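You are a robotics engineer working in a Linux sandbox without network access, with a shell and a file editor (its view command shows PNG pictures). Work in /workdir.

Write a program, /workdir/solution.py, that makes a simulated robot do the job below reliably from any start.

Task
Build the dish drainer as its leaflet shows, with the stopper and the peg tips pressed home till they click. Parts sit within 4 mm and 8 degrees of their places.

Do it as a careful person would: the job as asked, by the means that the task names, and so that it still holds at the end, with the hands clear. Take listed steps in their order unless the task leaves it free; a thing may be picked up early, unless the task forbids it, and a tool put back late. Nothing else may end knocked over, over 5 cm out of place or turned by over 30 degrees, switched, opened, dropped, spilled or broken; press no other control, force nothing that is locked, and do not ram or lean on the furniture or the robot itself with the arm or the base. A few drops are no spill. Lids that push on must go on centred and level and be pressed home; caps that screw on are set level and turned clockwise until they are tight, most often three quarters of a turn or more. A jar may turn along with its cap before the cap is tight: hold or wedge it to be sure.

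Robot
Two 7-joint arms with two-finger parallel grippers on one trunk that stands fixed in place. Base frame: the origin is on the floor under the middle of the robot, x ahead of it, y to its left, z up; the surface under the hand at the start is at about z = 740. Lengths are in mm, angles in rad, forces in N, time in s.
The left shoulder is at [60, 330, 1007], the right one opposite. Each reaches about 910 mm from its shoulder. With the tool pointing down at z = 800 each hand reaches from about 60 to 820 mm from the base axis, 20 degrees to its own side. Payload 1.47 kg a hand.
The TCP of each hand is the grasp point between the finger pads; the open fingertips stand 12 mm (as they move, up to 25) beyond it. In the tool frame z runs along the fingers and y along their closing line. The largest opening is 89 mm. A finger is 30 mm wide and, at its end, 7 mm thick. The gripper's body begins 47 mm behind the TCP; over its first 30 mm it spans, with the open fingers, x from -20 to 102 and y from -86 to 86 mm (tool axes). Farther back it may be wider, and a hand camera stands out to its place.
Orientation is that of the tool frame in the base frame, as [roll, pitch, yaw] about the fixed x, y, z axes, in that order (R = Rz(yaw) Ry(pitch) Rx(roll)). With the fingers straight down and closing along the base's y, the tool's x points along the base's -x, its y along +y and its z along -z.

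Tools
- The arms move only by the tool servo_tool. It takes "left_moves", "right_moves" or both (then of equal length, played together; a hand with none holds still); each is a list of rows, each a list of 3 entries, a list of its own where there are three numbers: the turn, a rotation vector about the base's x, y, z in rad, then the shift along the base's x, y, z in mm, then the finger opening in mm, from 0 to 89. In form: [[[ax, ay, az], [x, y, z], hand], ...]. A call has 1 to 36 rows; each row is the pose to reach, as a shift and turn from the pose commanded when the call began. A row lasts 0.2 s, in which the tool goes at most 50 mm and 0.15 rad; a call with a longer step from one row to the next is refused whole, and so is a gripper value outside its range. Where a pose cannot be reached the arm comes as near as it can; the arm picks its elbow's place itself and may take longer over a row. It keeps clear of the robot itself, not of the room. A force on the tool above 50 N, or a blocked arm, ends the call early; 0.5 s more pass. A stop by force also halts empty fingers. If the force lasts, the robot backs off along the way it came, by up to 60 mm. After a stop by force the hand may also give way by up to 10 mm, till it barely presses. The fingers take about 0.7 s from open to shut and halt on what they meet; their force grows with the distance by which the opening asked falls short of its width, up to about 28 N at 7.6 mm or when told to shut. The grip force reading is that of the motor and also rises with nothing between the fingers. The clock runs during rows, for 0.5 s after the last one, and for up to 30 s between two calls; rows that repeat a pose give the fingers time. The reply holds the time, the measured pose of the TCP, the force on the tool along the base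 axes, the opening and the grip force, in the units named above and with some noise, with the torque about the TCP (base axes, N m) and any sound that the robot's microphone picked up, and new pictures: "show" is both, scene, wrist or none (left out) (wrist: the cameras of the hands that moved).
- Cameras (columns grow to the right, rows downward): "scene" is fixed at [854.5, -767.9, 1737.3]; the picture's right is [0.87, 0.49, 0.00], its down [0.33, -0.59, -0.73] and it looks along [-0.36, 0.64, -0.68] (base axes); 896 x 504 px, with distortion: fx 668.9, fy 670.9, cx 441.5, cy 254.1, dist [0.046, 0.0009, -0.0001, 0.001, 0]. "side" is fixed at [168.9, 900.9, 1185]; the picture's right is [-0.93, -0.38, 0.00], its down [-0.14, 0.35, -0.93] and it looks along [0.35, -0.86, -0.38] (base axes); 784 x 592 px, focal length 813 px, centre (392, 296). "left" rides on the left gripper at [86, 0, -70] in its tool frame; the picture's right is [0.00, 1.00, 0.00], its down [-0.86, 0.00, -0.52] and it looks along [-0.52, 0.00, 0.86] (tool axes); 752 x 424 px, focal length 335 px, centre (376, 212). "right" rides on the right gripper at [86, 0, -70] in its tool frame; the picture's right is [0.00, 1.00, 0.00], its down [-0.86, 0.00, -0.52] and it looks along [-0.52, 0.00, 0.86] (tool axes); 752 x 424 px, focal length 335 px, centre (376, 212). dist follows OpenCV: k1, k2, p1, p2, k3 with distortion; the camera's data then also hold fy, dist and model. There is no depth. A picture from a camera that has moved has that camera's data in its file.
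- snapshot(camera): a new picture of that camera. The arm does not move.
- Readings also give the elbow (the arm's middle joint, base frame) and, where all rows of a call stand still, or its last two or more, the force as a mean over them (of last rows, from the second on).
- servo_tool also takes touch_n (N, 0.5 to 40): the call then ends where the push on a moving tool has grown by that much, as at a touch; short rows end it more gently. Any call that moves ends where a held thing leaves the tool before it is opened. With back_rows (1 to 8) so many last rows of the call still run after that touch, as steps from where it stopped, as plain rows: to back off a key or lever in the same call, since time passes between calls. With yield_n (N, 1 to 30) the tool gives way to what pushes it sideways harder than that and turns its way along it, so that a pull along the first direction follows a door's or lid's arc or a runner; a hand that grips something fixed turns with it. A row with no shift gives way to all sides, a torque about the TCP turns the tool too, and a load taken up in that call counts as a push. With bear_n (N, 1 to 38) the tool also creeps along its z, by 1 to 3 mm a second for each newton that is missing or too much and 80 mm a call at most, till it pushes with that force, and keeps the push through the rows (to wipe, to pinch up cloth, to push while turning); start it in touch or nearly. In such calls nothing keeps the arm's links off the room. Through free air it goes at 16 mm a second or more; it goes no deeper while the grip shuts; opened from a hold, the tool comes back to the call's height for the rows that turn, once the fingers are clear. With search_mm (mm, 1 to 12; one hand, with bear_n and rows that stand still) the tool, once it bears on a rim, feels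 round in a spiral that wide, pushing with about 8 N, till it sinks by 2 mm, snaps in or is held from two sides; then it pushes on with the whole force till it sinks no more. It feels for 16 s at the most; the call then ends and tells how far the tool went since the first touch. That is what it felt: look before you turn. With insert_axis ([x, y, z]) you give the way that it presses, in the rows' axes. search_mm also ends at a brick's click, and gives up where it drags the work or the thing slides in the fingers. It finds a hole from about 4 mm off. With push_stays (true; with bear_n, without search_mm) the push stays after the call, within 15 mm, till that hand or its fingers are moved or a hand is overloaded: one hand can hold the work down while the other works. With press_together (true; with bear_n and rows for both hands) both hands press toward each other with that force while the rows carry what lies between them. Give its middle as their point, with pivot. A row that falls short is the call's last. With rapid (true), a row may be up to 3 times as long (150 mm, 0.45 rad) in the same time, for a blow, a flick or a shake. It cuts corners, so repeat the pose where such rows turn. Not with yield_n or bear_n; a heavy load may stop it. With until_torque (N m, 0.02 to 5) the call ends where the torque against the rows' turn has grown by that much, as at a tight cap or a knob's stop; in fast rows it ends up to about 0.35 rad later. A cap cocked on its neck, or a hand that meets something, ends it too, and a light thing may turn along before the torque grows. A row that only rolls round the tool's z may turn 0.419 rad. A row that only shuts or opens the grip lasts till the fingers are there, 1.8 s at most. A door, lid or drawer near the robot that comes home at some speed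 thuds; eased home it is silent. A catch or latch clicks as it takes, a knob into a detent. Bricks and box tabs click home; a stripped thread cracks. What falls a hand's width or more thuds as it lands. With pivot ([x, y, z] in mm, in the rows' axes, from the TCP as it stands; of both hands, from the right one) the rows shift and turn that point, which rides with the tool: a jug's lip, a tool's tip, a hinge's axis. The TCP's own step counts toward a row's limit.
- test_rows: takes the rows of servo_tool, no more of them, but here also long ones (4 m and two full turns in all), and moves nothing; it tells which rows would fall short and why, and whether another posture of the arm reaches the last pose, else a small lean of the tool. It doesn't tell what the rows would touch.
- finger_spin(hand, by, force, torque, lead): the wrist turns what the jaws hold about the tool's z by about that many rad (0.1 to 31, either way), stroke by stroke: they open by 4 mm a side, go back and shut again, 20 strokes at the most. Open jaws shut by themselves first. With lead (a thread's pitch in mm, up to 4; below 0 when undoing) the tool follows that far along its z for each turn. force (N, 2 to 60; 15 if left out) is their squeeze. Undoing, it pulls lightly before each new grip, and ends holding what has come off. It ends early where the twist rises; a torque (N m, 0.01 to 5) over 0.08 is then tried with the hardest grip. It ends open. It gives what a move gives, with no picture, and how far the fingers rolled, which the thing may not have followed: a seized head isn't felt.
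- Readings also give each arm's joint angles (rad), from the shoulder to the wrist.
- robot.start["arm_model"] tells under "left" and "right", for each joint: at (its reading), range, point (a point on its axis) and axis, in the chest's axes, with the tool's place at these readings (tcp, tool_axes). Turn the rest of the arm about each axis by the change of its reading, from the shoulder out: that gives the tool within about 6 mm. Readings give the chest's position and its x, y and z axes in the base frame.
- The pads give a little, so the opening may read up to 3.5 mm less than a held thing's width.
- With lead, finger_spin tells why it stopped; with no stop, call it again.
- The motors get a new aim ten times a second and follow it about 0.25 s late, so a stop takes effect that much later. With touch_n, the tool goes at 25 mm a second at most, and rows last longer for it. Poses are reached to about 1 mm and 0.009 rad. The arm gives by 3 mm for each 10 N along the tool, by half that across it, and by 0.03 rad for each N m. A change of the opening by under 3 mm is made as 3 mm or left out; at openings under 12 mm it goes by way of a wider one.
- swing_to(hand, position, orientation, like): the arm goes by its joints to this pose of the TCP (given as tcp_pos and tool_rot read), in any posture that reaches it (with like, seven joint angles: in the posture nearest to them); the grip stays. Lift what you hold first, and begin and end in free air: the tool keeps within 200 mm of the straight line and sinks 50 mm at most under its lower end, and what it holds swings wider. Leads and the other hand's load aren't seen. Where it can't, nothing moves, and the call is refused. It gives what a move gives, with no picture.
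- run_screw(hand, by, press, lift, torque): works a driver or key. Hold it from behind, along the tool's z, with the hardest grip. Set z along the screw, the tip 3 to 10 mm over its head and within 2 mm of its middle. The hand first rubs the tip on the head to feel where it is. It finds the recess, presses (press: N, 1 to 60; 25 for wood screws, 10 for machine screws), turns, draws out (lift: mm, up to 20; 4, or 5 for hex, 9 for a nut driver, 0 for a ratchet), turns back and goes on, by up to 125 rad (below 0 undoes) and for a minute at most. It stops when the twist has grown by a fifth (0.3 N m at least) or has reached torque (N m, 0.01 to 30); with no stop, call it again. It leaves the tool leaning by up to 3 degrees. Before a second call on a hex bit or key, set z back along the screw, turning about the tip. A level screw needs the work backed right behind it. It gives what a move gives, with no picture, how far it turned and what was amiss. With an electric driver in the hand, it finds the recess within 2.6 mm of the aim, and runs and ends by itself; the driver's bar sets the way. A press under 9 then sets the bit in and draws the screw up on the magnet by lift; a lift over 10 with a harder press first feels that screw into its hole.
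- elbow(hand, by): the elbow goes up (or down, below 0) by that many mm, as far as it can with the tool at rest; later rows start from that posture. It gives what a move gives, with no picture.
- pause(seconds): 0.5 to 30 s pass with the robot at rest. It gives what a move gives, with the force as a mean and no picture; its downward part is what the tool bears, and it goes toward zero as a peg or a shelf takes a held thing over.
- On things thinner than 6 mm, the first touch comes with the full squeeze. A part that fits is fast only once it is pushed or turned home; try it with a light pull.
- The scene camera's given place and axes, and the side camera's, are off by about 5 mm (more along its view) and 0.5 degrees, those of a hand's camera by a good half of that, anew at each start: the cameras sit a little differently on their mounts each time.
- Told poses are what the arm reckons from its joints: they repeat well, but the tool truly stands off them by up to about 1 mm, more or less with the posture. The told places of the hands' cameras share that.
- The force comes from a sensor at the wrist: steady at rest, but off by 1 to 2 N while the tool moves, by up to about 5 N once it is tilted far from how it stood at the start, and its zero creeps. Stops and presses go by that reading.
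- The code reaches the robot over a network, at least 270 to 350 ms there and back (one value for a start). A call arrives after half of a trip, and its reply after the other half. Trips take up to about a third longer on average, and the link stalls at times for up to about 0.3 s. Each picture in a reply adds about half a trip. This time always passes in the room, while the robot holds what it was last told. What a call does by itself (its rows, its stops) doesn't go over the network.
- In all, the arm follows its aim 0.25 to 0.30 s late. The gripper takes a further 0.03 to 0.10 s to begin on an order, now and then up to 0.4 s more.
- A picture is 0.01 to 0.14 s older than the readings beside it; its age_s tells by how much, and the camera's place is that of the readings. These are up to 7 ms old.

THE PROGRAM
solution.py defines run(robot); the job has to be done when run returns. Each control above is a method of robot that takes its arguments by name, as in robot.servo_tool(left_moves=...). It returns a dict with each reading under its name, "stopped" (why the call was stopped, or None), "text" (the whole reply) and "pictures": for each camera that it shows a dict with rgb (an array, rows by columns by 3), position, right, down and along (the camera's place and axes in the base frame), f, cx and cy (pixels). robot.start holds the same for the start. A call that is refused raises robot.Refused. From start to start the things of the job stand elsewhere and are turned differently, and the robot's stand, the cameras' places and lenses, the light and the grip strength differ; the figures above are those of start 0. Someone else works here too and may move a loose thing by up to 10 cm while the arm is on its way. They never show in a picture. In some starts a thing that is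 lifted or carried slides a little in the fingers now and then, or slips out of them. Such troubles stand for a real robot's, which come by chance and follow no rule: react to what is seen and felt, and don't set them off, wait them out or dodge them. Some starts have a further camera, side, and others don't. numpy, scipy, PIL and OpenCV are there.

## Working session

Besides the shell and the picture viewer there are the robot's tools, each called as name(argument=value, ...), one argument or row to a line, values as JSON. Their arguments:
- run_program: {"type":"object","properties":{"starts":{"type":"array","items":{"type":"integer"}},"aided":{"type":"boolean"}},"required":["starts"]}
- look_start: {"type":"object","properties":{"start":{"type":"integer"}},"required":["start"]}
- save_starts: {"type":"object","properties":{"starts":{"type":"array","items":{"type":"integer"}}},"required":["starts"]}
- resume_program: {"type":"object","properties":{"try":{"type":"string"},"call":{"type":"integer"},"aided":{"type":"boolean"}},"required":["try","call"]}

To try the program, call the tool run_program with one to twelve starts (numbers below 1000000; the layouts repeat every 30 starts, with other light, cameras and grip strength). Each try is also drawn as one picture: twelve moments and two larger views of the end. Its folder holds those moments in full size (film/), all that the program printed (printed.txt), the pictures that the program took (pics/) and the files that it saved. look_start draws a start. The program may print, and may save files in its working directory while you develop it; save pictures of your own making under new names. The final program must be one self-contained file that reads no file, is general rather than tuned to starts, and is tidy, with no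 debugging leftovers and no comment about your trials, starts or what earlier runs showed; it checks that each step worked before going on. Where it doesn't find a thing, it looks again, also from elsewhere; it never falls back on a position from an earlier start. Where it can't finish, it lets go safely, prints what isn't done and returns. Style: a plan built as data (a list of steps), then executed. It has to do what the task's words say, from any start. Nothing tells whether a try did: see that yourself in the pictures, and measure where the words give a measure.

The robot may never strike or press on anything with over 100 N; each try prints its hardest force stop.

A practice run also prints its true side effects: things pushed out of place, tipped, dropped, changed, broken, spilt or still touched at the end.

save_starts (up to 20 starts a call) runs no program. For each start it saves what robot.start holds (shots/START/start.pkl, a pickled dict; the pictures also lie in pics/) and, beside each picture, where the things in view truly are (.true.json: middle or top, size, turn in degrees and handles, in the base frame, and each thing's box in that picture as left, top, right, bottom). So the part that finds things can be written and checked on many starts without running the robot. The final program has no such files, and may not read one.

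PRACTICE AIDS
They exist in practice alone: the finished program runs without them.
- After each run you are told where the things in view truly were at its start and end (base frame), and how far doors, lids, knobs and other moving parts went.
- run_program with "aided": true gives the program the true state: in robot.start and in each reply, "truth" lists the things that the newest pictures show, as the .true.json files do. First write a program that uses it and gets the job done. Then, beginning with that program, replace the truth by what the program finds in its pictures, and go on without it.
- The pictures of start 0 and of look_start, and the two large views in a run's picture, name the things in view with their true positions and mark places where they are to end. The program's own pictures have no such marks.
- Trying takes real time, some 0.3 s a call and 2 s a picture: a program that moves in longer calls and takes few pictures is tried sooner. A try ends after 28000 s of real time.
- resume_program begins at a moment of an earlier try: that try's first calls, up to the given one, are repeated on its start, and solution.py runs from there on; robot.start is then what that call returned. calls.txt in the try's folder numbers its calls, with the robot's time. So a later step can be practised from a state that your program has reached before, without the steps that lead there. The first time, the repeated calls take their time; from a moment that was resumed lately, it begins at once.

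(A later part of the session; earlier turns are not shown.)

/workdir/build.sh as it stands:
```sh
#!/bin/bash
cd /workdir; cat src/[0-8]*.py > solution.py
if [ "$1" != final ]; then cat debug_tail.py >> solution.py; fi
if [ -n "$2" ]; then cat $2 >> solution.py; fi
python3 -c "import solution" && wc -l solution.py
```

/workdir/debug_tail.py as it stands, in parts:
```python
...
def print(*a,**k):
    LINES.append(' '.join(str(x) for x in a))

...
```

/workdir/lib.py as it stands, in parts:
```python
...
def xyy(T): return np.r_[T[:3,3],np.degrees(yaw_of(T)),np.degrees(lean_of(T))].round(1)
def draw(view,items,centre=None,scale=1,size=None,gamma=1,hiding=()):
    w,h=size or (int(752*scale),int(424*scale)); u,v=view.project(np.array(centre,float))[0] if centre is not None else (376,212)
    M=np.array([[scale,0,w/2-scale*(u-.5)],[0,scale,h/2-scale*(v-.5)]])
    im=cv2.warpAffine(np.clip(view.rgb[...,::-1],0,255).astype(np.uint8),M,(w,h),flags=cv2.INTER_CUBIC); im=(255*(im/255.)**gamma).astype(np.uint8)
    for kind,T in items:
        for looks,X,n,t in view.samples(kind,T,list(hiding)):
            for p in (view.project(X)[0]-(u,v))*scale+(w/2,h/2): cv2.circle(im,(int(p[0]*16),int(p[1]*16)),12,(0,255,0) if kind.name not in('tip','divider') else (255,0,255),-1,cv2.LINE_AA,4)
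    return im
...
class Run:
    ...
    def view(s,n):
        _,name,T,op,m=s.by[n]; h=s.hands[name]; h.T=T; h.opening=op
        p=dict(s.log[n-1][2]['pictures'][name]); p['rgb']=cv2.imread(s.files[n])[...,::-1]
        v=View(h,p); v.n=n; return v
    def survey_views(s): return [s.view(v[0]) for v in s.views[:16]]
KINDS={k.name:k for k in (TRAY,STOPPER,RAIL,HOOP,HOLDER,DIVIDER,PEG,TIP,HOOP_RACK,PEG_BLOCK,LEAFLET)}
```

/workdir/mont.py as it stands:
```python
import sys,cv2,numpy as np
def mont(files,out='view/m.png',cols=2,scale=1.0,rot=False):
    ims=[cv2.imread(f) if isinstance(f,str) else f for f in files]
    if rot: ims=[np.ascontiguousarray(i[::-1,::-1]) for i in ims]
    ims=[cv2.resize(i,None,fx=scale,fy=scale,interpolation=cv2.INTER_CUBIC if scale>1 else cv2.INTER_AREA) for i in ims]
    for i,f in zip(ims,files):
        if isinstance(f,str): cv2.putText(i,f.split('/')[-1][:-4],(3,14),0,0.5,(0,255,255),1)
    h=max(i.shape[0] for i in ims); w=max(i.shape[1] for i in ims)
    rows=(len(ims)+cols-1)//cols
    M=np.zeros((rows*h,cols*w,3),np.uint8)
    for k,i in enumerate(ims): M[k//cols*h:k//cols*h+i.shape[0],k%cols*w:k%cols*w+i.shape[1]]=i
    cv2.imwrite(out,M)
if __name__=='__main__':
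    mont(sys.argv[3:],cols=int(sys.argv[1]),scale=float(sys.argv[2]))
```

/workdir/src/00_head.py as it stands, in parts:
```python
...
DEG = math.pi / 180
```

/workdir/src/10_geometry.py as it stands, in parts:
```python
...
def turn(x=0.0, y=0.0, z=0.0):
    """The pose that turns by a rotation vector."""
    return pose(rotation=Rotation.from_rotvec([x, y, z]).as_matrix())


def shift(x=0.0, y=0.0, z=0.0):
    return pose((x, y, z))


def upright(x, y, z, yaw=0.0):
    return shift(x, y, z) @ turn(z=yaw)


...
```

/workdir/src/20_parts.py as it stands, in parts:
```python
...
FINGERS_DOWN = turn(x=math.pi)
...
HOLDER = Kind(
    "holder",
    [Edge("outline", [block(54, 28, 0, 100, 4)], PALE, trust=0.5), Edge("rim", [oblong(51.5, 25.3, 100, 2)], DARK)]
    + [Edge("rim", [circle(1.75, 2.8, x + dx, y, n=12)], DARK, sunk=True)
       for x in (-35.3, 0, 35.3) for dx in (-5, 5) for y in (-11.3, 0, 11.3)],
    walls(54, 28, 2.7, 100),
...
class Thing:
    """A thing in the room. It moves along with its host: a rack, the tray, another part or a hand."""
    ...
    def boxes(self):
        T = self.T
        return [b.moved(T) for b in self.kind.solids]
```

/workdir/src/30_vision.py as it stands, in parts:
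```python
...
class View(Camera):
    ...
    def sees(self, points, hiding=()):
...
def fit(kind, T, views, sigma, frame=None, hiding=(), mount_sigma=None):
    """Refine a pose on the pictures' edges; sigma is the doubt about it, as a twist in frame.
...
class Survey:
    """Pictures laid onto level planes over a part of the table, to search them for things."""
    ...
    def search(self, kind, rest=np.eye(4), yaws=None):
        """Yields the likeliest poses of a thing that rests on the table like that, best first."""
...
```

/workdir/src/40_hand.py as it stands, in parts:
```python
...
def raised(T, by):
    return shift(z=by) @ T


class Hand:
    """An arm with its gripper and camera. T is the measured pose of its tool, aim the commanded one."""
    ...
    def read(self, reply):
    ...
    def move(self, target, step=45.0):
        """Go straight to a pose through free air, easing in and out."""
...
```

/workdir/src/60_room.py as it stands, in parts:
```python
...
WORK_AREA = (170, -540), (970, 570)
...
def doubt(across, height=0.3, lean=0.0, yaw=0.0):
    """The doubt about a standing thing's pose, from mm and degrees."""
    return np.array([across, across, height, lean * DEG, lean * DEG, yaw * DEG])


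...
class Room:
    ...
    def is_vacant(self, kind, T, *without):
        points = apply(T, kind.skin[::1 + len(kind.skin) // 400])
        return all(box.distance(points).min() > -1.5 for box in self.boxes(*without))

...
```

```bash
cd /workdir; cat $(ls -d runs/*_start0 | tail -1)/out.txt
```

```text
    #37 fit tray      [451.9 114.6 740.  -90.2   0. ] d=[ 1.9  3.1 -0.5] [-0.   0.  -0.1] sup 0.87 n 1686
    #52 fit tray      [451.5 114.8 740.3 -89.9   0. ] d=[-0.2 -0.4  0.4] [ 0.  -0.   0.3] sup 0.90 n 1869
  found tray [451.5 114.8 740.3 -89.9   0. ]
  found leaflet [652.7  95.2 739.3 -95.    0. ]
  found rail [274.7 -54.7 739.8  76.1   0. ]
  found rail [283.4 254.4 740.3  87.1   0. ]
  found hoop rack [493.3 385.1 740.3   4.1   0. ]
  found peg block [ 484.7 -259.7  740.5    2.9    0. ]
  found stopper [ 270.3 -329.7  740.    -0.     0. ]
  found tip [ 398.  -126.2  740.3    0.     0. ]
  found tip [ 358.7 -153.8  740.4    0.     0. ]
  found tip [ 357.2 -326.8  740.     0.     0. ]
  mount [ 0.96 -2.22  0.59  0.04  2.71 -2.96]
  mount [ 1.19  1.24 -0.83 -2.28  1.79  4.68]
stopper in the drain
  pick left 1 1.3 -75
    #55 fit stopper   [ 271.1 -329.   740.   -75.     0. ] d=[-0.4  0.9 -0. ] [-0. -0. -0.] sup 0.96 n 44
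    #58 fit stopper   [ 271.2 -328.9  740.   -75.     0. ] d=[-0.1  0.1 -0. ] [ 0.  0. -0.] sup 0.88 n 70
  gripped 13.5 [-0.3 -0.5  0.4]
    #61 fit stopper   [ 271.2 -329.   774.8  -75.3    0.3] d=[-0.1 -0.  -0.4] [0.  0.2 0. ] sup 0.90 n 25
    #65 fit stopper   [378.9 -15.8 775.7 -45.1   0.7] d=[0.5 0.1 0.6] [ 0.  -0.5 -0. ] sup 0.90 n 25
    #65 fit tray      [451.6 114.9 740.4 -89.9   0. ] d=[-0.2  0.1  0.1] [0. 0. 0.] sup 0.76 n 450
    #67 fit stopper   [390.4 -26.2 754.8 -44.7   0.4] d=[0.5 0.1 0.6] [ 0.  -0.5 -0. ] sup 0.86 n 27
    #67 fit tray      [451.9 115.2 740.5 -90.    0. ] d=[-0.3  0.2  0.1] [-0.  -0.  -0.1] sup 0.61 n 308
      #69 stop: stopped in row 4 (left hand): the force on the tool changed by as much as was asked; the commanded pose now li
  touch at 2.2 entry 5.5 [-0.3 -0.9  0.8] [0.1 0.2]
      #70 stop: stopped in row 6 (left hand): the force on the tool changed by as much as was asked; the commanded pose now li
      #70 heard: snap
  pressed to -1.3 [-0.9  0.1  1.2] False
    #71 fit stopper   [389.4 -25.  746.  -45.2   0.6] d=[-0.8  0.   2. ] [ 0.  -0.2  0. ] sup 0.81 n 27
  seen at 0.8
    #74 fit stopper   [388.9 -24.7 746.3 -90.1   0.1] d=[-0.1 -0.6  0.3] [ 0.  -0.1  0. ] sup 0.93 n 55
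  rests [-0.8 -1.1  1.1] [ 0.1 -0.  -0.1]
rail 1 on its pins
  pick right 0 2.4 76
    #80 fit rail      [275.8 -54.9 739.8  76.1   0. ] d=[-0.  -1.1  0. ] [ 0.   0.  -0.1] sup 0.97 n 283
    #83 fit rail      [275.5 -55.1 739.8  76.1   0. ] d=[-0.2  0.2  0. ] [-0.  0.  0.] sup 0.89 n 269
  gripped 20.1 [0.1 0.6 0.3]
    #86 fit rail      [276.  -55.3 774.2  75.9   0.5] d=[-0.3 -0.4 -0.2] [-0.1  0.1 -0.1] sup 0.85 n 252
    #90 fit rail      [501.8 182.9 784.3  90.1   0.2] d=[ 0.3 -0.   0.3] [-0.  -0.1 -0. ] sup 0.91 n 254
    #90 fit tray      [451.4 115.6 740.5 -90.3   0. ] d=[-0.4 -0.5  0. ] [ 0.  -0.  -0.3] sup 0.84 n 130
    #92 fit rail      [501.8 183.  763.7  89.6   0.2] d=[0. 0. 0.] [ 0. -0. -0.] sup 0.91 n 254
    #92 fit tray      [451.3 115.3 740.6 -90.3   0. ] d=[ 0.3 -0.1  0.1] [-0.   0.  -0.1] sup 0.85 n 72
      #94 stop: stopped in row 8 (right hand): the force on the tool changed by as much as was asked; the commanded pose now l
  touch at 0.4 entry 15 [-0.3  0.1  1.8] [-0.6  0.3]
      #95 stop: stopped in row 5 (right hand): the force on the tool changed by as much as was asked; the commanded pose now l
  pressed to 0.4 [-0.4 -0.3  1.1] False
    #96 fit rail      [501.9 182.9 744.9  89.5   0.1] d=[-0.1  0.  -0. ] [-0.   0.3 -0.1] sup 0.93 n 251
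  seen at 0.4
    #99 fit rail      [501.6 182.9 745.  -90.6   0.3] d=[-0.8  0.3 -0.1] [-0.4  0.6 -0.1] sup 0.97 n 291
  rests [-0.4 -0.   0.5] [-0.3  0.  -0.2]
rail 2 on its pins
  pick right 0 1.9 87
    #102 fit rail      [283.7 254.2 740.3  86.8   0. ] d=[-0.1 -0.3 -0.1] [ 0.  -0.  -0.3] sup 0.97 n 285
    #105 fit rail      [283.8 254.1 740.   86.9   0. ] d=[-0.1 -0.1 -0.3] [-0.   0.   0.1] sup 0.90 n 270
  gripped 20.1 [0.4 0.2 0.3]
    #108 fit rail      [283.7 254.2 773.7  86.6   0.2] d=[-0.3 -0.4 -0.8] [-0.1  0.2 -0.1] sup 0.85 n 253
    #112 fit rail      [401.6 183.1 784.9  89.6   0.2] d=[ 0.3 -0.   0.3] [ 0.  -0.2 -0. ] sup 0.91 n 253
    #112 fit tray      [451.8 115.  740.7 -90.4   0. ] d=[0.3 0.5 0.1] [ 0.   0.  -0.1] sup 0.83 n 112
    #114 fit rail      [401.9 182.9 763.3  89.6   0.2] d=[-0.  0. -0.] [ 0.  0. -0.] sup 0.92 n 253
    #114 fit tray      [451.5 115.  740.5 -90.4   0. ] d=[ 0.  -0.3 -0.1] [-0.  -0.  -0.1] sup 0.93 n 46
      #116 stop: stopped in row 8 (right hand): the force on the tool changed by as much as was asked; the commanded pose now l
  touch at 0.4 entry 15 [0.1 0.  0.9] [-0.4  0.3]
      #117 stop: stopped in row 4 (right hand): the force on the tool changed by as much as was asked; the commanded pose now l
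  pressed to 0.4 [ 0.  -0.2 -0.6] False
    #118 fit rail      [402.3 183.2 745.   89.6   0.1] d=[-0.1  0.   0.1] [ 0.   0.2 -0.1] sup 0.93 n 252
  seen at 0.5
    #121 fit rail      [402.2 183.5 745.2 -90.4   0.1] d=[-0.3 -0.   0.2] [-0.   0.1 -0. ] sup 0.97 n 292
  rests [-0.6  0.2  0.7] [-0.   0.1 -0. ]
hoop 1 in the rails
  pick left 0 1.7 94
    #127 fit hoop rack [492.6 385.  740.2   4.3   0. ] d=[-0.6 -0.  -0.1] [-0.   0.   0.2] sup 0.74 n 181
    #127 fit hoop      [403.  378.3 744.2  94.2   2.2] d=[ 0.1 -0.1 -0. ] [ 2.2 -0.  -0.1] sup 0.84 n 160
    #130 fit hoop rack [492.8 385.  740.2   4.2   0. ] d=[ 0.2 -0.   0. ] [-0.   0.  -0.1] sup 0.77 n 132
    #130 fit hoop      [405.2 378.4 744.1  95.7   1.6] d=[-0.2 -2.   0. ] [-0.8 -0.6  1.6] sup 0.72 n 218
  gripped 5.9 [-1.2  0.2 -0.1]
    #133 fit hoop      [405.6 379.3 789.   95.    0.9] d=[ 0.5  0.6 -0.2] [ 0.6 -0.3  0.5] sup 0.68 n 102
    #138 fit hoop      [452.8 255.8 790.1  -0.8   0.2] d=[0.2 0.1 0.1] [ 0.1 -0.1 -0. ] sup 0.65 n 107
    #138 fit tray      [450.9 114.9 740.5 -90.    0. ] d=[ 0.1 -0.6 -0.1] [0.  0.  0.4] sup 0.84 n 265
    #138 fit rail      [501.4 183.  745.  -90.3   0.3] d=[-0.2  0.5  0.1] [-0.  -0.2 -0. ] sup 0.94 n 337
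    #138 fit rail      [401.4 183.2 744.9 -90.1   0.3] d=[-0.1  0.3 -0.2] [-0.2 -0.2 -0. ] sup 0.96 n 189
    #140 fit hoop      [451.9 255.3 769.   -0.1   0.4] d=[ 0.1 -0.   0.1] [ 0. -0.  0.] sup 0.66 n 109
    #140 fit tray      [450.5 114.9 740.5 -90.    0. ] d=[ 0.  -0.4  0.1] [-0.  -0.   0.1] sup 0.85 n 226
    #140 fit rail      [501.1 183.1 745.2 -90.3   0.4] d=[-0.1  0.2  0.1] [-0.   0.  -0.1] sup 0.95 n 336
    #140 fit rail      [401.  183.2 744.9 -90.    0.5] d=[-0.1  0.1 -0.1] [-0.2 -0.1 -0. ] sup 0.97 n 192
      #142 stop: stopped in row 9 (left hand): the force on the tool changed by as much as was asked; the commanded pose now li
  touch at -1.0 entry 18 [-0.1 -0.3  0.4] [ 0.6 -0.4]
      #143 stop: stopped in row 4 (left hand): the force on the tool changed by as much as was asked; the commanded pose now li
  pressed to -0.4 [-0.5  0.1  0.3] False
    #144 fit hoop      [451.9 255.1 746.5  -0.1   0.8] d=[ 0.1 -0.3  0.1] [-0.2 -0.  -0.1] sup 0.65 n 77
  seen at -0.3
    #147 fit hoop      [451.3 256.4 746.2  -1.    0.7] d=[0.  0.5 0.1] [ 0.6  0.  -0.9] sup 0.89 n 174
  rests [-0.   0.6 -0.6] [ 0.5  0.2 -0.8]
hoop 2 in the rails
  pick left 0 3.4 94
    #150 fit hoop rack [493.8 384.8 740.2   4.1   0. ] d=[ 1.  -0.2 -0. ] [ 0.   0.  -0.1] sup 0.72 n 167
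    #150 fit hoop      [440.  381.1 744.2  94.1   2. ] d=[ 0.1 -0.1 -0. ] [ 2.   0.2 -0. ] sup 0.82 n 162
    #153 fit hoop rack [493.5 385.  740.2   4.1   0. ] d=[-0.3  0.2 -0. ] [-0.   0.  -0.1] sup 0.69 n 172
    #153 fit hoop      [439.1 381.  744.2  93.7   2.3] d=[-0.2  0.6 -0. ] [ 0.4 -0.2 -0.4] sup 0.82 n 217
  gripped 5.9 [-1.8 -0.1  0.4]
    #156 fit hoop      [442.7 382.2 789.5  94.7   0.6] d=[ 0.4  0.5 -0.1] [ 0.5 -0.2  0.5] sup 0.66 n 97
    #160 fit hoop      [451.7 227.  789.7  -0.2   0.1] d=[0.3 0.1 0.1] [ 0.1 -0.1  0. ] sup 0.66 n 106
    #160 fit tray      [451.3 115.1 740.4 -89.9   0. ] d=[-0.2  0.8 -0.1] [-0.  -0.   0.1] sup 0.86 n 388
    #160 fit rail      [501.4 183.1 745.2 -90.1   0.2] d=[ 0.2 -0.5  0.1] [0.2 0.2 0.2] sup 0.94 n 320
    #160 fit rail      [401.4 183.5 745.  -89.9   0.4] d=[-0.1 -0.3  0.2] [0.  0.1 0. ] sup 0.95 n 173
    #162 fit hoop      [451.4 226.5 768.4  -0.3   0.3] d=[-0.3  0.   0.2] [ 0.   0.3 -0.1] sup 0.66 n 105
    #162 fit tray      [451.3 114.9 740.3 -89.9   0. ] d=[ 0.2  0.1 -0.2] [-0.  0.  0.] sup 0.81 n 316
    #162 fit rail      [501.5 182.8 744.9 -90.    0.2] d=[ 0.2  0.1 -0.1] [-0.1 -0.  -0. ] sup 0.94 n 321
    #162 fit rail      [401.5 183.2 744.9 -89.9   0.5] d=[0.  0.1 0. ] [-0.1  0.1  0. ] sup 0.96 n 167
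      #164 stop: stopped in row 6 (left hand): the force on the tool changed by as much as was asked; the commanded pose now li
  touch at 14.8 entry 18 [ 1.7 -0.1 -0.9] [3.1 0.4]
      #165 stop: stopped in row 6 (left hand): the force on the tool changed by as much as was asked; the commanded pose now li
  pressed to 9.5 [ 1.3  0.  -0.2] False
    #166 fit hoop      [457.2 225.8 756.1   0.8   0.4] d=[ 0.2  0.2 -0.1] [ 0.3 -0.1  0.4] sup 0.53 n 98
  seen at 9.4
    #169 fit hoop      [456.9 227.4 756.4   0.1   3.7] d=[-0.3  1.8 -0.1] [ 3.4 -0.9 -0.7] sup 0.80 n 182
  rests [5.4 0.9 9.7] [ 3.6 -1.5  0.1]
hoop 3 in the rails
Traceback (most recent call last):
  File "solution.py", line 1215, in run
    try: _run(Logged(robot))
         ~~~~^^^^^^^^^^^^^^^
  File "solution.py", line 1159, in run
    job.insert(step, *job.pick(step))
                      ~~~~~~~~^^^^^^
  File "solution.py", line 1084, in pick
    handling = self.room.handling(self.hands, thing, self.goal(step), step.entry)
  File "solution.py", line 975, in handling
    raise Trouble(f"no grasp of the {kind.name} is in reach and clear")
<run_path>.Trouble: no grasp of the hoop is in reach and clear

cpu 28.8 calls 169
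```

```bash
cd /workdir; python3 - <<'E'
from lib import *
r=Run('008_start0')
for n in list(range(139,145))+list(range(159,169)):
    name,k,rep=r.log[n-1]
    if name=='snapshot': continue
    rows=k['left_moves']
    print(n,len(rows),np.round(rows[-1][1],1),np.round(rows[-1][0],3),'->',rep['left_tcp_pos'],rep['left_tool_rot'],rep['left_joint angles'],rep['left_elbow'],rep['left_ft_force'],rep['left_wrist_torque'])
print(r.log[163][2]['stopped'])
print(r.log[69][2]['text'][-300:])
mont([draw(r.view(n),[(KINDS[f[1]],f[3]) for f in r.fits if f[0]==n and f[1]=='hoop'],scale=1.2) for n in (153,162,166,169)],cols=2)
E
```

```text
139 2 [ -1.1   0.7 -21.7] [-0.01  0.    0.01] -> [487.6, 256.0, 859.4] [3.122, 0.007, -0.011] [-0.302, 0.047, 0.468, 2.328, -0.002, 0.777, 0.157] [124.8, 325.0, 1298.1] [-0.2, -0.2, -0.3] [0.04, -0.04, 0.0]
141 2 [-0.2  0.3 -1.8] [-0.  0. -0.] -> [487.8, 255.7, 857.0] [3.122, 0.007, -0.011] [-0.302, 0.052, 0.468, 2.328, -0.005, 0.771, 0.159] [126.1, 325.9, 1297.1] [0.2, 0.1, -0.4] [0.0, 0.02, 0.0]
142 9 [ -0.    0.1 -26.4] [ 0.  0. -0.] -> [487.7, 256.1, 836.1] [3.122, 0.007, -0.011] [-0.295, 0.098, 0.459, 2.349, -0.037, 0.707, 0.182] [138.9, 330.2, 1293.9] [-0.1, -0.3, 0.4] [0.0, -0.07, 0.02]
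143 5 [ -0.    0.1 -13.2] [ 0.    0.01 -0.  ] -> [488.6, 255.9, 836.3] [3.126, 0.019, -0.009] [-0.291, 0.11, 0.457, 2.334, -0.045, 0.728, 0.19] [141.8, 330.0, 1292.9] [-0.5, 0.1, 0.3] [0.04, -0.05, 0.0]
159 4 [ -0.    0.  -84.6] [-0.  0.  0.] -> [487.6, 227.0, 880.2] [3.131, 0.007, -0.012] [-0.204, 0.023, 0.438, 2.283, 0.002, 0.843, 0.22] [118.1, 319.0, 1299.1] [0.0, 0.0, -0.3] [0.0, -0.01, 0.0]
161 2 [ -0.1  -0.  -21. ] [0. 0. 0.] -> [487.7, 226.4, 858.6] [3.131, 0.007, -0.012] [-0.201, 0.066, 0.436, 2.306, -0.023, 0.782, 0.237] [130.0, 322.0, 1296.0] [-0.2, -0.1, -0.2] [0.02, -0.04, 0.0]
163 2 [ 0.1 -0.2 -1.7] [ 0. -0.  0.] -> [487.6, 226.5, 858.0] [3.131, 0.007, -0.012] [-0.201, 0.068, 0.436, 2.307, -0.024, 0.778, 0.239] [131.0, 322.1, 1296.3] [-0.2, 0.1, -0.1] [-0.01, -0.03, 0.0]
164 9 [  0.    0.  -26.6] [-0.  0.  0.] -> [490.3, 226.9, 852.0] [3.131, 0.0, -0.012] [-0.197, 0.086, 0.431, 2.309, -0.037, 0.754, 0.246] [135.1, 322.9, 1295.0] [1.7, -0.1, -0.9] [0.03, -0.24, 0.0]
165 10 [ -2.5  -0.2 -29.1] [-0.    0.01  0.01] -> [492.3, 226.2, 846.9] [3.128, -0.004, 0.0] [-0.194, 0.099, 0.428, 2.313, -0.044, 0.733, 0.264] [138.9, 322.9, 1294.1] [1.3, 0.0, -0.2] [0.04, -0.18, 0.0]
167 3 [0. 0. 0.] [0. 0. 0.] -> [492.5, 226.1, 847.2] [3.128, -0.002, 0.0] [-0.194, 0.101, 0.428, 2.309, -0.044, 0.737, 0.262] [139.8, 323.9, 1294.2] [-0.3, -0.1, 0.1] [0.02, -0.05, 0.0]
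168 3 [ 0.   0.  45.2] [-0.  0.  0.] -> [491.7, 226.4, 892.4] [3.128, -0.002, 0.0] [-0.195, 0.007, 0.428, 2.262, 0.012, 0.867, 0.223] [113.0, 318.1, 1300.0] [-0.3, 0.0, -0.1] [0.0, -0.05, -0.01]
stopped in row 6 (left hand): the force on the tool changed by as much as was asked; the commanded pose now lies on the row's line, as far along as the tool got
3.84, -3.84]
chest position: [-0.1, -0.0, 1007.1]
chest axes: [[1.0, 0.0, 0.0001], [0.0, 1.0, -0.0001], [-0.0001, 0.0001, 1.0]]
heard: snap
stopped in row 6 (left hand): the force on the tool changed by as much as was asked; the commanded pose now lies on the row's line, as far along as the tool got
```

View /workdir/view/m.png

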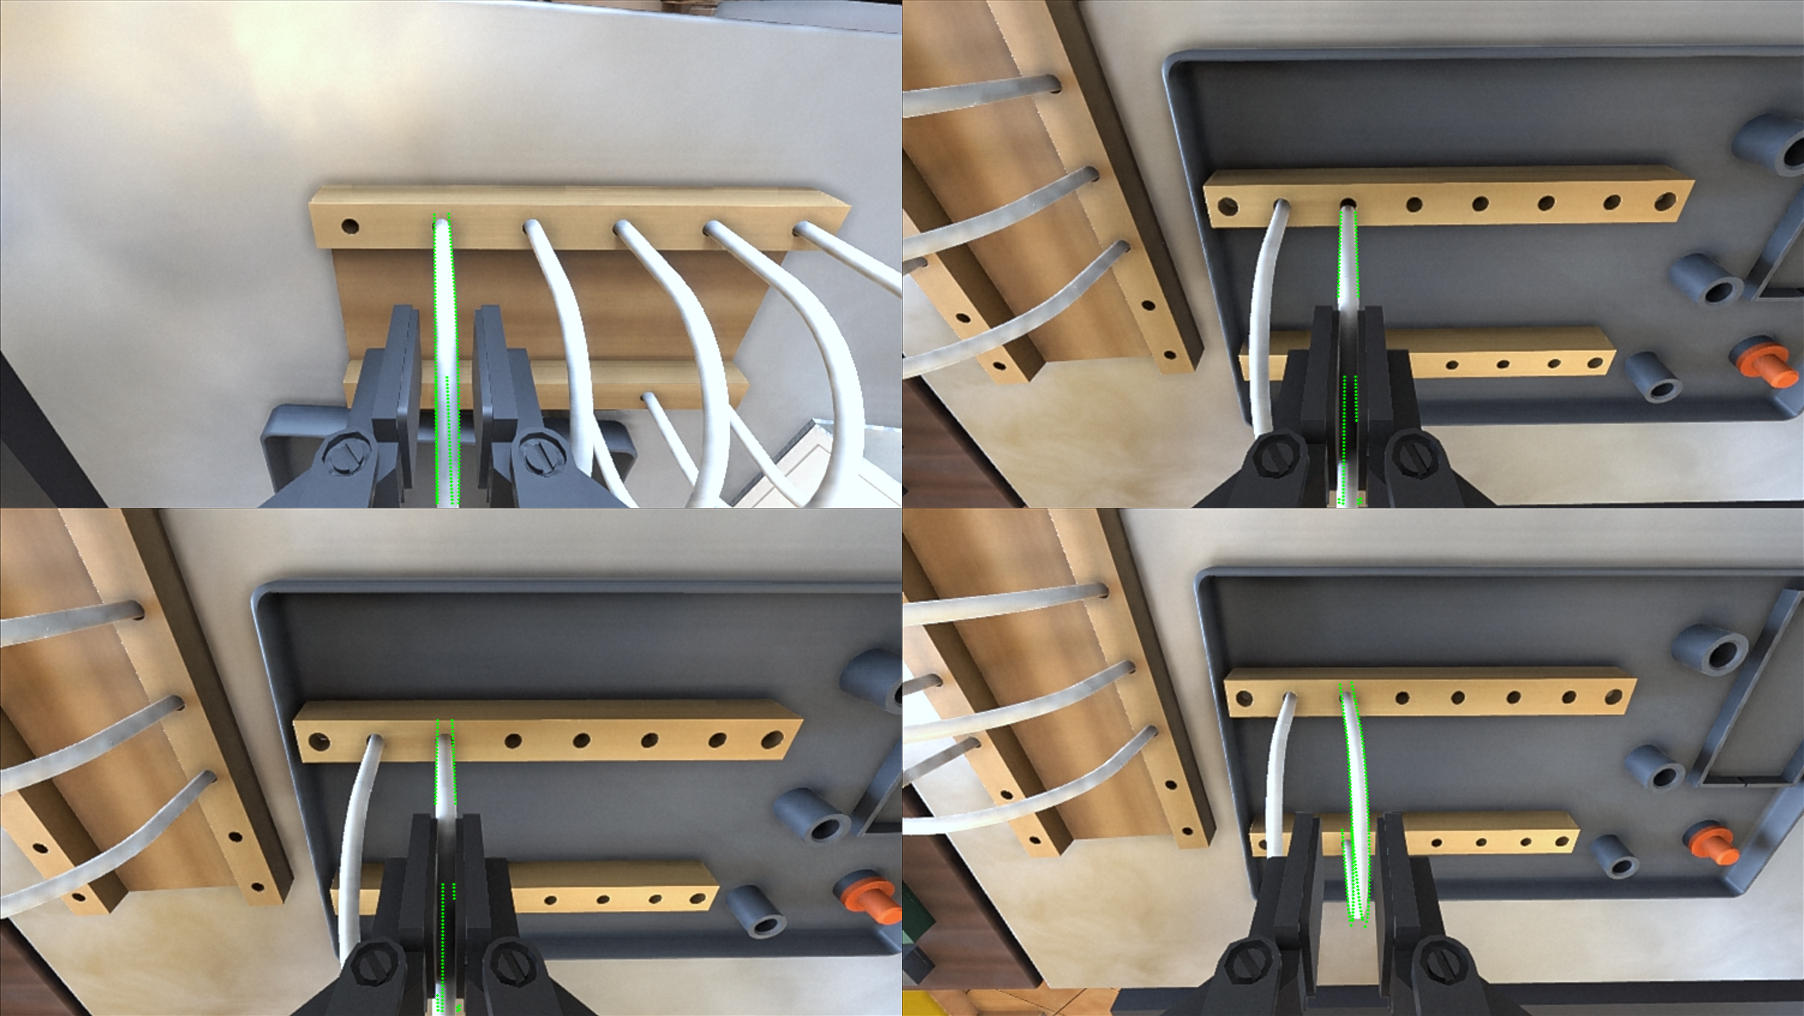

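```bash
cd /workdir; cat > exp1.py <<'E'

def run(robot):
    class S: pass
    r=robot.start
    h=Hand.__new__(Hand); h.robot=robot; h.name='left'; h.side=1; h.shoulder=np.array([60,330,1007.]); h.read(r); h.aim=h.T; h.asked=0.0
    base=upright(487.6,226.6,858.5,0)@FINGERS_DOWN
    foot=np.array([451.6,226.6,765.])
    def trial(dx,dy,dyaw,force=3):
        T=shift(dx,dy)@shift(*foot)@turn(z=dyaw*DEG)@shift(*-foot)@base
        h.move(T); a=h.T
        n=9; r=robot.servo_tool(left_moves=h.rows([raised(T,-k-1) for k in range(n)]),touch_n=force); h.read(r)
        h.aim=h.T if r['stopped'] else raised(T,-n)
        builtins.print(dx,dy,dyaw,'at',(a[:3,3]-base[:3,3]).round(1),'->',(h.T[:3,3]-base[:3,3]).round(1),(r['stopped'] or '')[:17],r['left_ft_force'],r['left_wrist_torque'])
        h.move(raised(h.aim,base[2,3]-h.aim[2,3]))
    for dy in (0,.7,-.7,1.4,-1.4,2.1,-2.1,3,-3): trial(0,dy,0)
    for dx in (.7,-.7,1.4,-1.4,2.1,-2.1): trial(dx,0,0)
    for w in (.7,-.7,1.4,-1.4): trial(0,0,w)
    trial(0,0,0)
    h.move(raised(base,25)); robot.snapshot(camera='left')
E
./build.sh dbg exp1.py
```

```text
1239 solution.py
```

resume_program(
  try="008_start0",
  call=163,
)

```text
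start 0: the program ran to its end; ended at 438 s after 62 calls; force stops 0; side effects: dry hoop1 is still touched; picture: runs/009_start0/film.png
truly, at the start (base frame, mm): bamboo rail middle [284.0, 254.0, 750.0], turned -93.0 degrees; bamboo rail middle [276.0, -55.0, 750.0], turned -104.0 degrees; plate hoop middle [405.0, 379.0, 794.0], turned 4.0 degrees; plate hoop middle [441.0, 381.0, 794.0], turned 4.0 degrees; plate hoop middle [477.0, 384.0, 794.0], turned 4.0 degrees; plate hoop middle [513.0, 387.0, 794.0], turned 4.0 degrees; plate hoop middle [549.0, 389.0, 794.0], turned 4.0 degrees; plate hoop middle [585.0, 392.0, 794.0], turned 4.0 degrees; glass peg middle [485.0, -259.0, 801.0], turned 93.0 degrees; glass peg middle [440.0, -261.0, 801.0], turned 93.0 degrees; glass peg middle [395.0, -264.0, 801.0], turned 93.0 degrees; cream cutlery holder middle [502.0, -124.0, 790.0], turned -109.0 degrees; divider middle [529.0, -257.0, 800.0], turned -87.0 degrees; divider middle [574.0, -255.0, 800.0], turned -87.0 degrees; peg tip middle [358.0, -327.0, 750.0], turned -158.0 degrees; peg tip middle [360.0, -154.0, 750.0], turned -176.0 degrees
truly, at the end (base frame, mm): bamboo rail middle [401.0, 183.0, 755.0], turned -90.0 degrees; bamboo rail middle [501.0, 183.0, 755.0], turned -90.0 degrees; plate hoop middle [451.0, 255.0, 795.0], turned -90.0 degrees; plate hoop middle [451.0, 227.0, 843.0], turned -90.0 degrees; plate hoop middle [478.0, 384.0, 794.0], turned 4.0 degrees; plate hoop middle [514.0, 386.0, 794.0], turned 4.0 degrees; plate hoop middle [550.0, 389.0, 794.0], turned 4.0 degrees; plate hoop middle [586.0, 391.0, 794.0], turned 4.0 degrees; glass peg middle [485.0, -259.0, 801.0], turned 93.0 degrees; glass peg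 middle [440.0, -261.0, 801.0], turned 93.0 degrees; glass peg middle [395.0, -264.0, 801.0], turned 93.0 degrees; cream cutlery holder middle [502.0, -124.0, 790.0], turned -109.0 degrees; divider middle [529.0, -257.0, 800.0], turned -87.0 degrees; divider middle [574.0, -255.0, 800.0], turned -87.0 degrees; peg tip middle [358.0, -327.0, 750.0], turned -158.0 degrees; peg tip middle [360.0, -154.0, 750.0], turned -176.0 degrees
0 0 0 at [-0.1  0.1 -0.4] -> [ 0.1  0.1 -9. ]  [-0.3, -0.5, 0.0] [0.01, -0.06, 0.02]
0 0.7 0 at [ 0.7  0.7 -0.9] -> [ 0.4  0.6 -9.7]  [-0.6, -0.8, -0.1] [-0.02, -0.11, -0.01]
0 -0.7 0 at [ 0.3 -0.5 -0.3] -> [-0.1 -0.3 -9.2]  [-0.4, -0.2, -0.2] [0.04, -0.06, 0.0]
0 1.4 0 at [-0.4  1.6  0.7] -> [ 0.5  1.4 -9.4]  [-0.4, -2.3, 0.2] [-0.14, -0.11, -0.03]
0 -1.4 0 at [ 0.1 -1.2 -0.6] -> [ 0.2 -1.2 -2.3] stopped in row 4  [-0.4, 0.0, 0.3] [0.0, -0.03, -0.01]
0 2.1 0 at [ 0.2  2.7 -0.3] -> [ 0.5  1.8 -8.6]  [0.0, -2.0, 0.1] [-0.08, -0.08, -0.03]
0 -2.1 0 at [-0.7 -2.   0.7] -> [ 0.  -2.5 -2.3] stopped in row 4  [-0.4, 0.1, 0.0] [-0.01, -0.05, -0.01]
0 3 0 at [-0.3  3.1  0.2] -> [ 0.1  2.9 -2.4] stopped in row 6  [-0.3, -0.4, 1.1] [0.06, 0.04, -0.01]
0 -3 0 at [-0.7 -2.5 -0.4] -> [ 0.1 -2.5 -2.5] stopped in row 5  [-0.2, -0.1, 0.4] [0.02, -0.06, 0.0]
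0.7 0 0 at [ 1.  -0.6  0.5] -> [ 0.7  0.5 -8.8]  [-0.2, -0.1, 0.0] [0.04, -0.03, -0.01]
-0.7 0 0 at [-0.1 -0.2 -0.4] -> [-0.4  0.1 -8.1]  [-0.2, -0.1, -0.1] [0.04, -0.04, -0.01]
1.4 0 0 at [ 1.4  0.3 -0.2] -> [ 1.2 -0.1 -8.6]  [-0.5, -0.1, -0.1] [0.02, -0.07, 0.0]
-1.4 0 0 at [-1.2  0.1 -0.1] -> [-1.1 -0.4 -8.9]  [0.0, -0.1, 0.1] [0.03, -0.09, -0.01]
2.1 0 0 at [ 2.3  0.5 -0.3] -> [ 2.4  0.1 -2.5] stopped in row 6  [-0.4, 0.0, 0.7] [0.03, -0.03, -0.01]
-2.1 0 0 at [-2.4 -0.1 -0.2] -> [-1.7 -0.1 -3. ] stopped in row 5  [-0.1, 0.0, 0.0] [0.01, -0.09, 0.0]
0 0 0.7 at [-1.   0.  -0.1] -> [-0.3  0.2 -9.5]  [-0.2, 0.0, -0.1] [0.01, -0.04, -0.01]
0 0 -0.7 at [ 0.1 -0.6  0.2] -> [-0.2 -0.2 -8.2]  [-0.6, 0.1, -0.2] [-0.01, -0.1, -0.01]
0 0 1.4 at [-0.2  1.3 -0.2] -> [-0.4  0.5 -4.6] stopped in row 7  [-0.7, -0.6, -0.4] [0.02, -0.04, -0.05]
0 0 -1.4 at [ 0.  -0.7  0.5] -> [ 0.4 -0.8 -3. ] stopped in row 6  [-0.3, 0.1, 0.5] [-0.01, 0.0, -0.01]
0 0 0 at [-0.5  0.  -0.1] -> [ 0.1 -0.1 -9.4]  [-0.3, -0.1, 0.0] [0.01, -0.05, -0.01]
```

```bash
cd /workdir; cat > t2.py <<'E'
from lib import *
for name in sys.argv[2:]:
  r=Run(name); vs=r.survey_views()
  room=Room(); room.things=[Thing(KINDS[n],T) for n,T in r.things if n in('tray','leaflet','rail')]
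  S=Survey(vs,*WORK_AREA)
  for k in [KINDS[n] for n in sys.argv[1].split(',')]:
    res=list(islice(S.search(k),8)); print(k.name)
    for T in res:
        f=fit(k,T,vs,doubt(3,yaw=2 if k.folds else 0),hiding=room.boxes()); 
        print('   ',xyy(T),'->',xyy(f.T),round(f.support,2),f.count,room.is_vacant(k,f.T))
E
python3 t2.py holder 008_start0; python3 - <<'E'
from lib import *
r=Run('008_start0'); vs=r.survey_views()
T=upright(501.5,-123.5,740,161*DEG)
f=fit(HOLDER,T,vs,doubt(1,yaw=1)); print(xyy(f.T),f.support,f.count)
print([(round(g.support,2),g.count) for g in (fit(HOLDER,f.T,[v],doubt(.3)) for v in vs)])
mont([draw(v,[],centre=(501,-123,790),scale=2,size=(420,400)) for v in vs if v.sees(np.array([[501,-123,840.]]))[0]],cols=4)
E
```

```text
holder
    [445.  502.5 740.    0.    0. ] -> [443.3 497.9 740.    0.    0. ] 0.24 705 True
    [410.  502.5 740.    0.    0. ] -> [408.7 497.7 740.    0.1   0. ] 0.25 614 True
    [370.  502.5 740.    0.    0. ] -> [371.6 497.6 740.    0.1   0. ] 0.23 611 True
    [387.5 502.5 740.    0.    0. ] -> [387.7 497.8 740.    0.1   0. ] 0.22 612 True
    [427.5 502.5 740.    0.    0. ] -> [429.2 497.7 740.    0.1   0. ] 0.22 660 True
    [352.5 502.5 740.    0.    0. ] -> [354.8 497.8 740.   -0.1   0. ] 0.22 593 True
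    [465.  502.5 740.    0.    0. ] -> [468.9 497.8 740.   -0.1   0. ] 0.22 759 True
    [ 500.  -120.   740.   159.2    0. ] -> [ 501.4 -123.7  739.9  161.5    0. ] 0.72 2374 True
[ 501.4 -123.7  739.9  161.5    0. ] 0.7143915245484709 2394
[(0.0, 0), (0.82, 272), (0.76, 174), (0.0, 0), (0.87, 267), (0.84, 359), (0.86, 161), (0.85, 185), (0.66, 105), (0.15, 10), (0.72, 213), (0.83, 49), (0.82, 51), (0.79, 175), (0.81, 279), (0.92, 96)]
```

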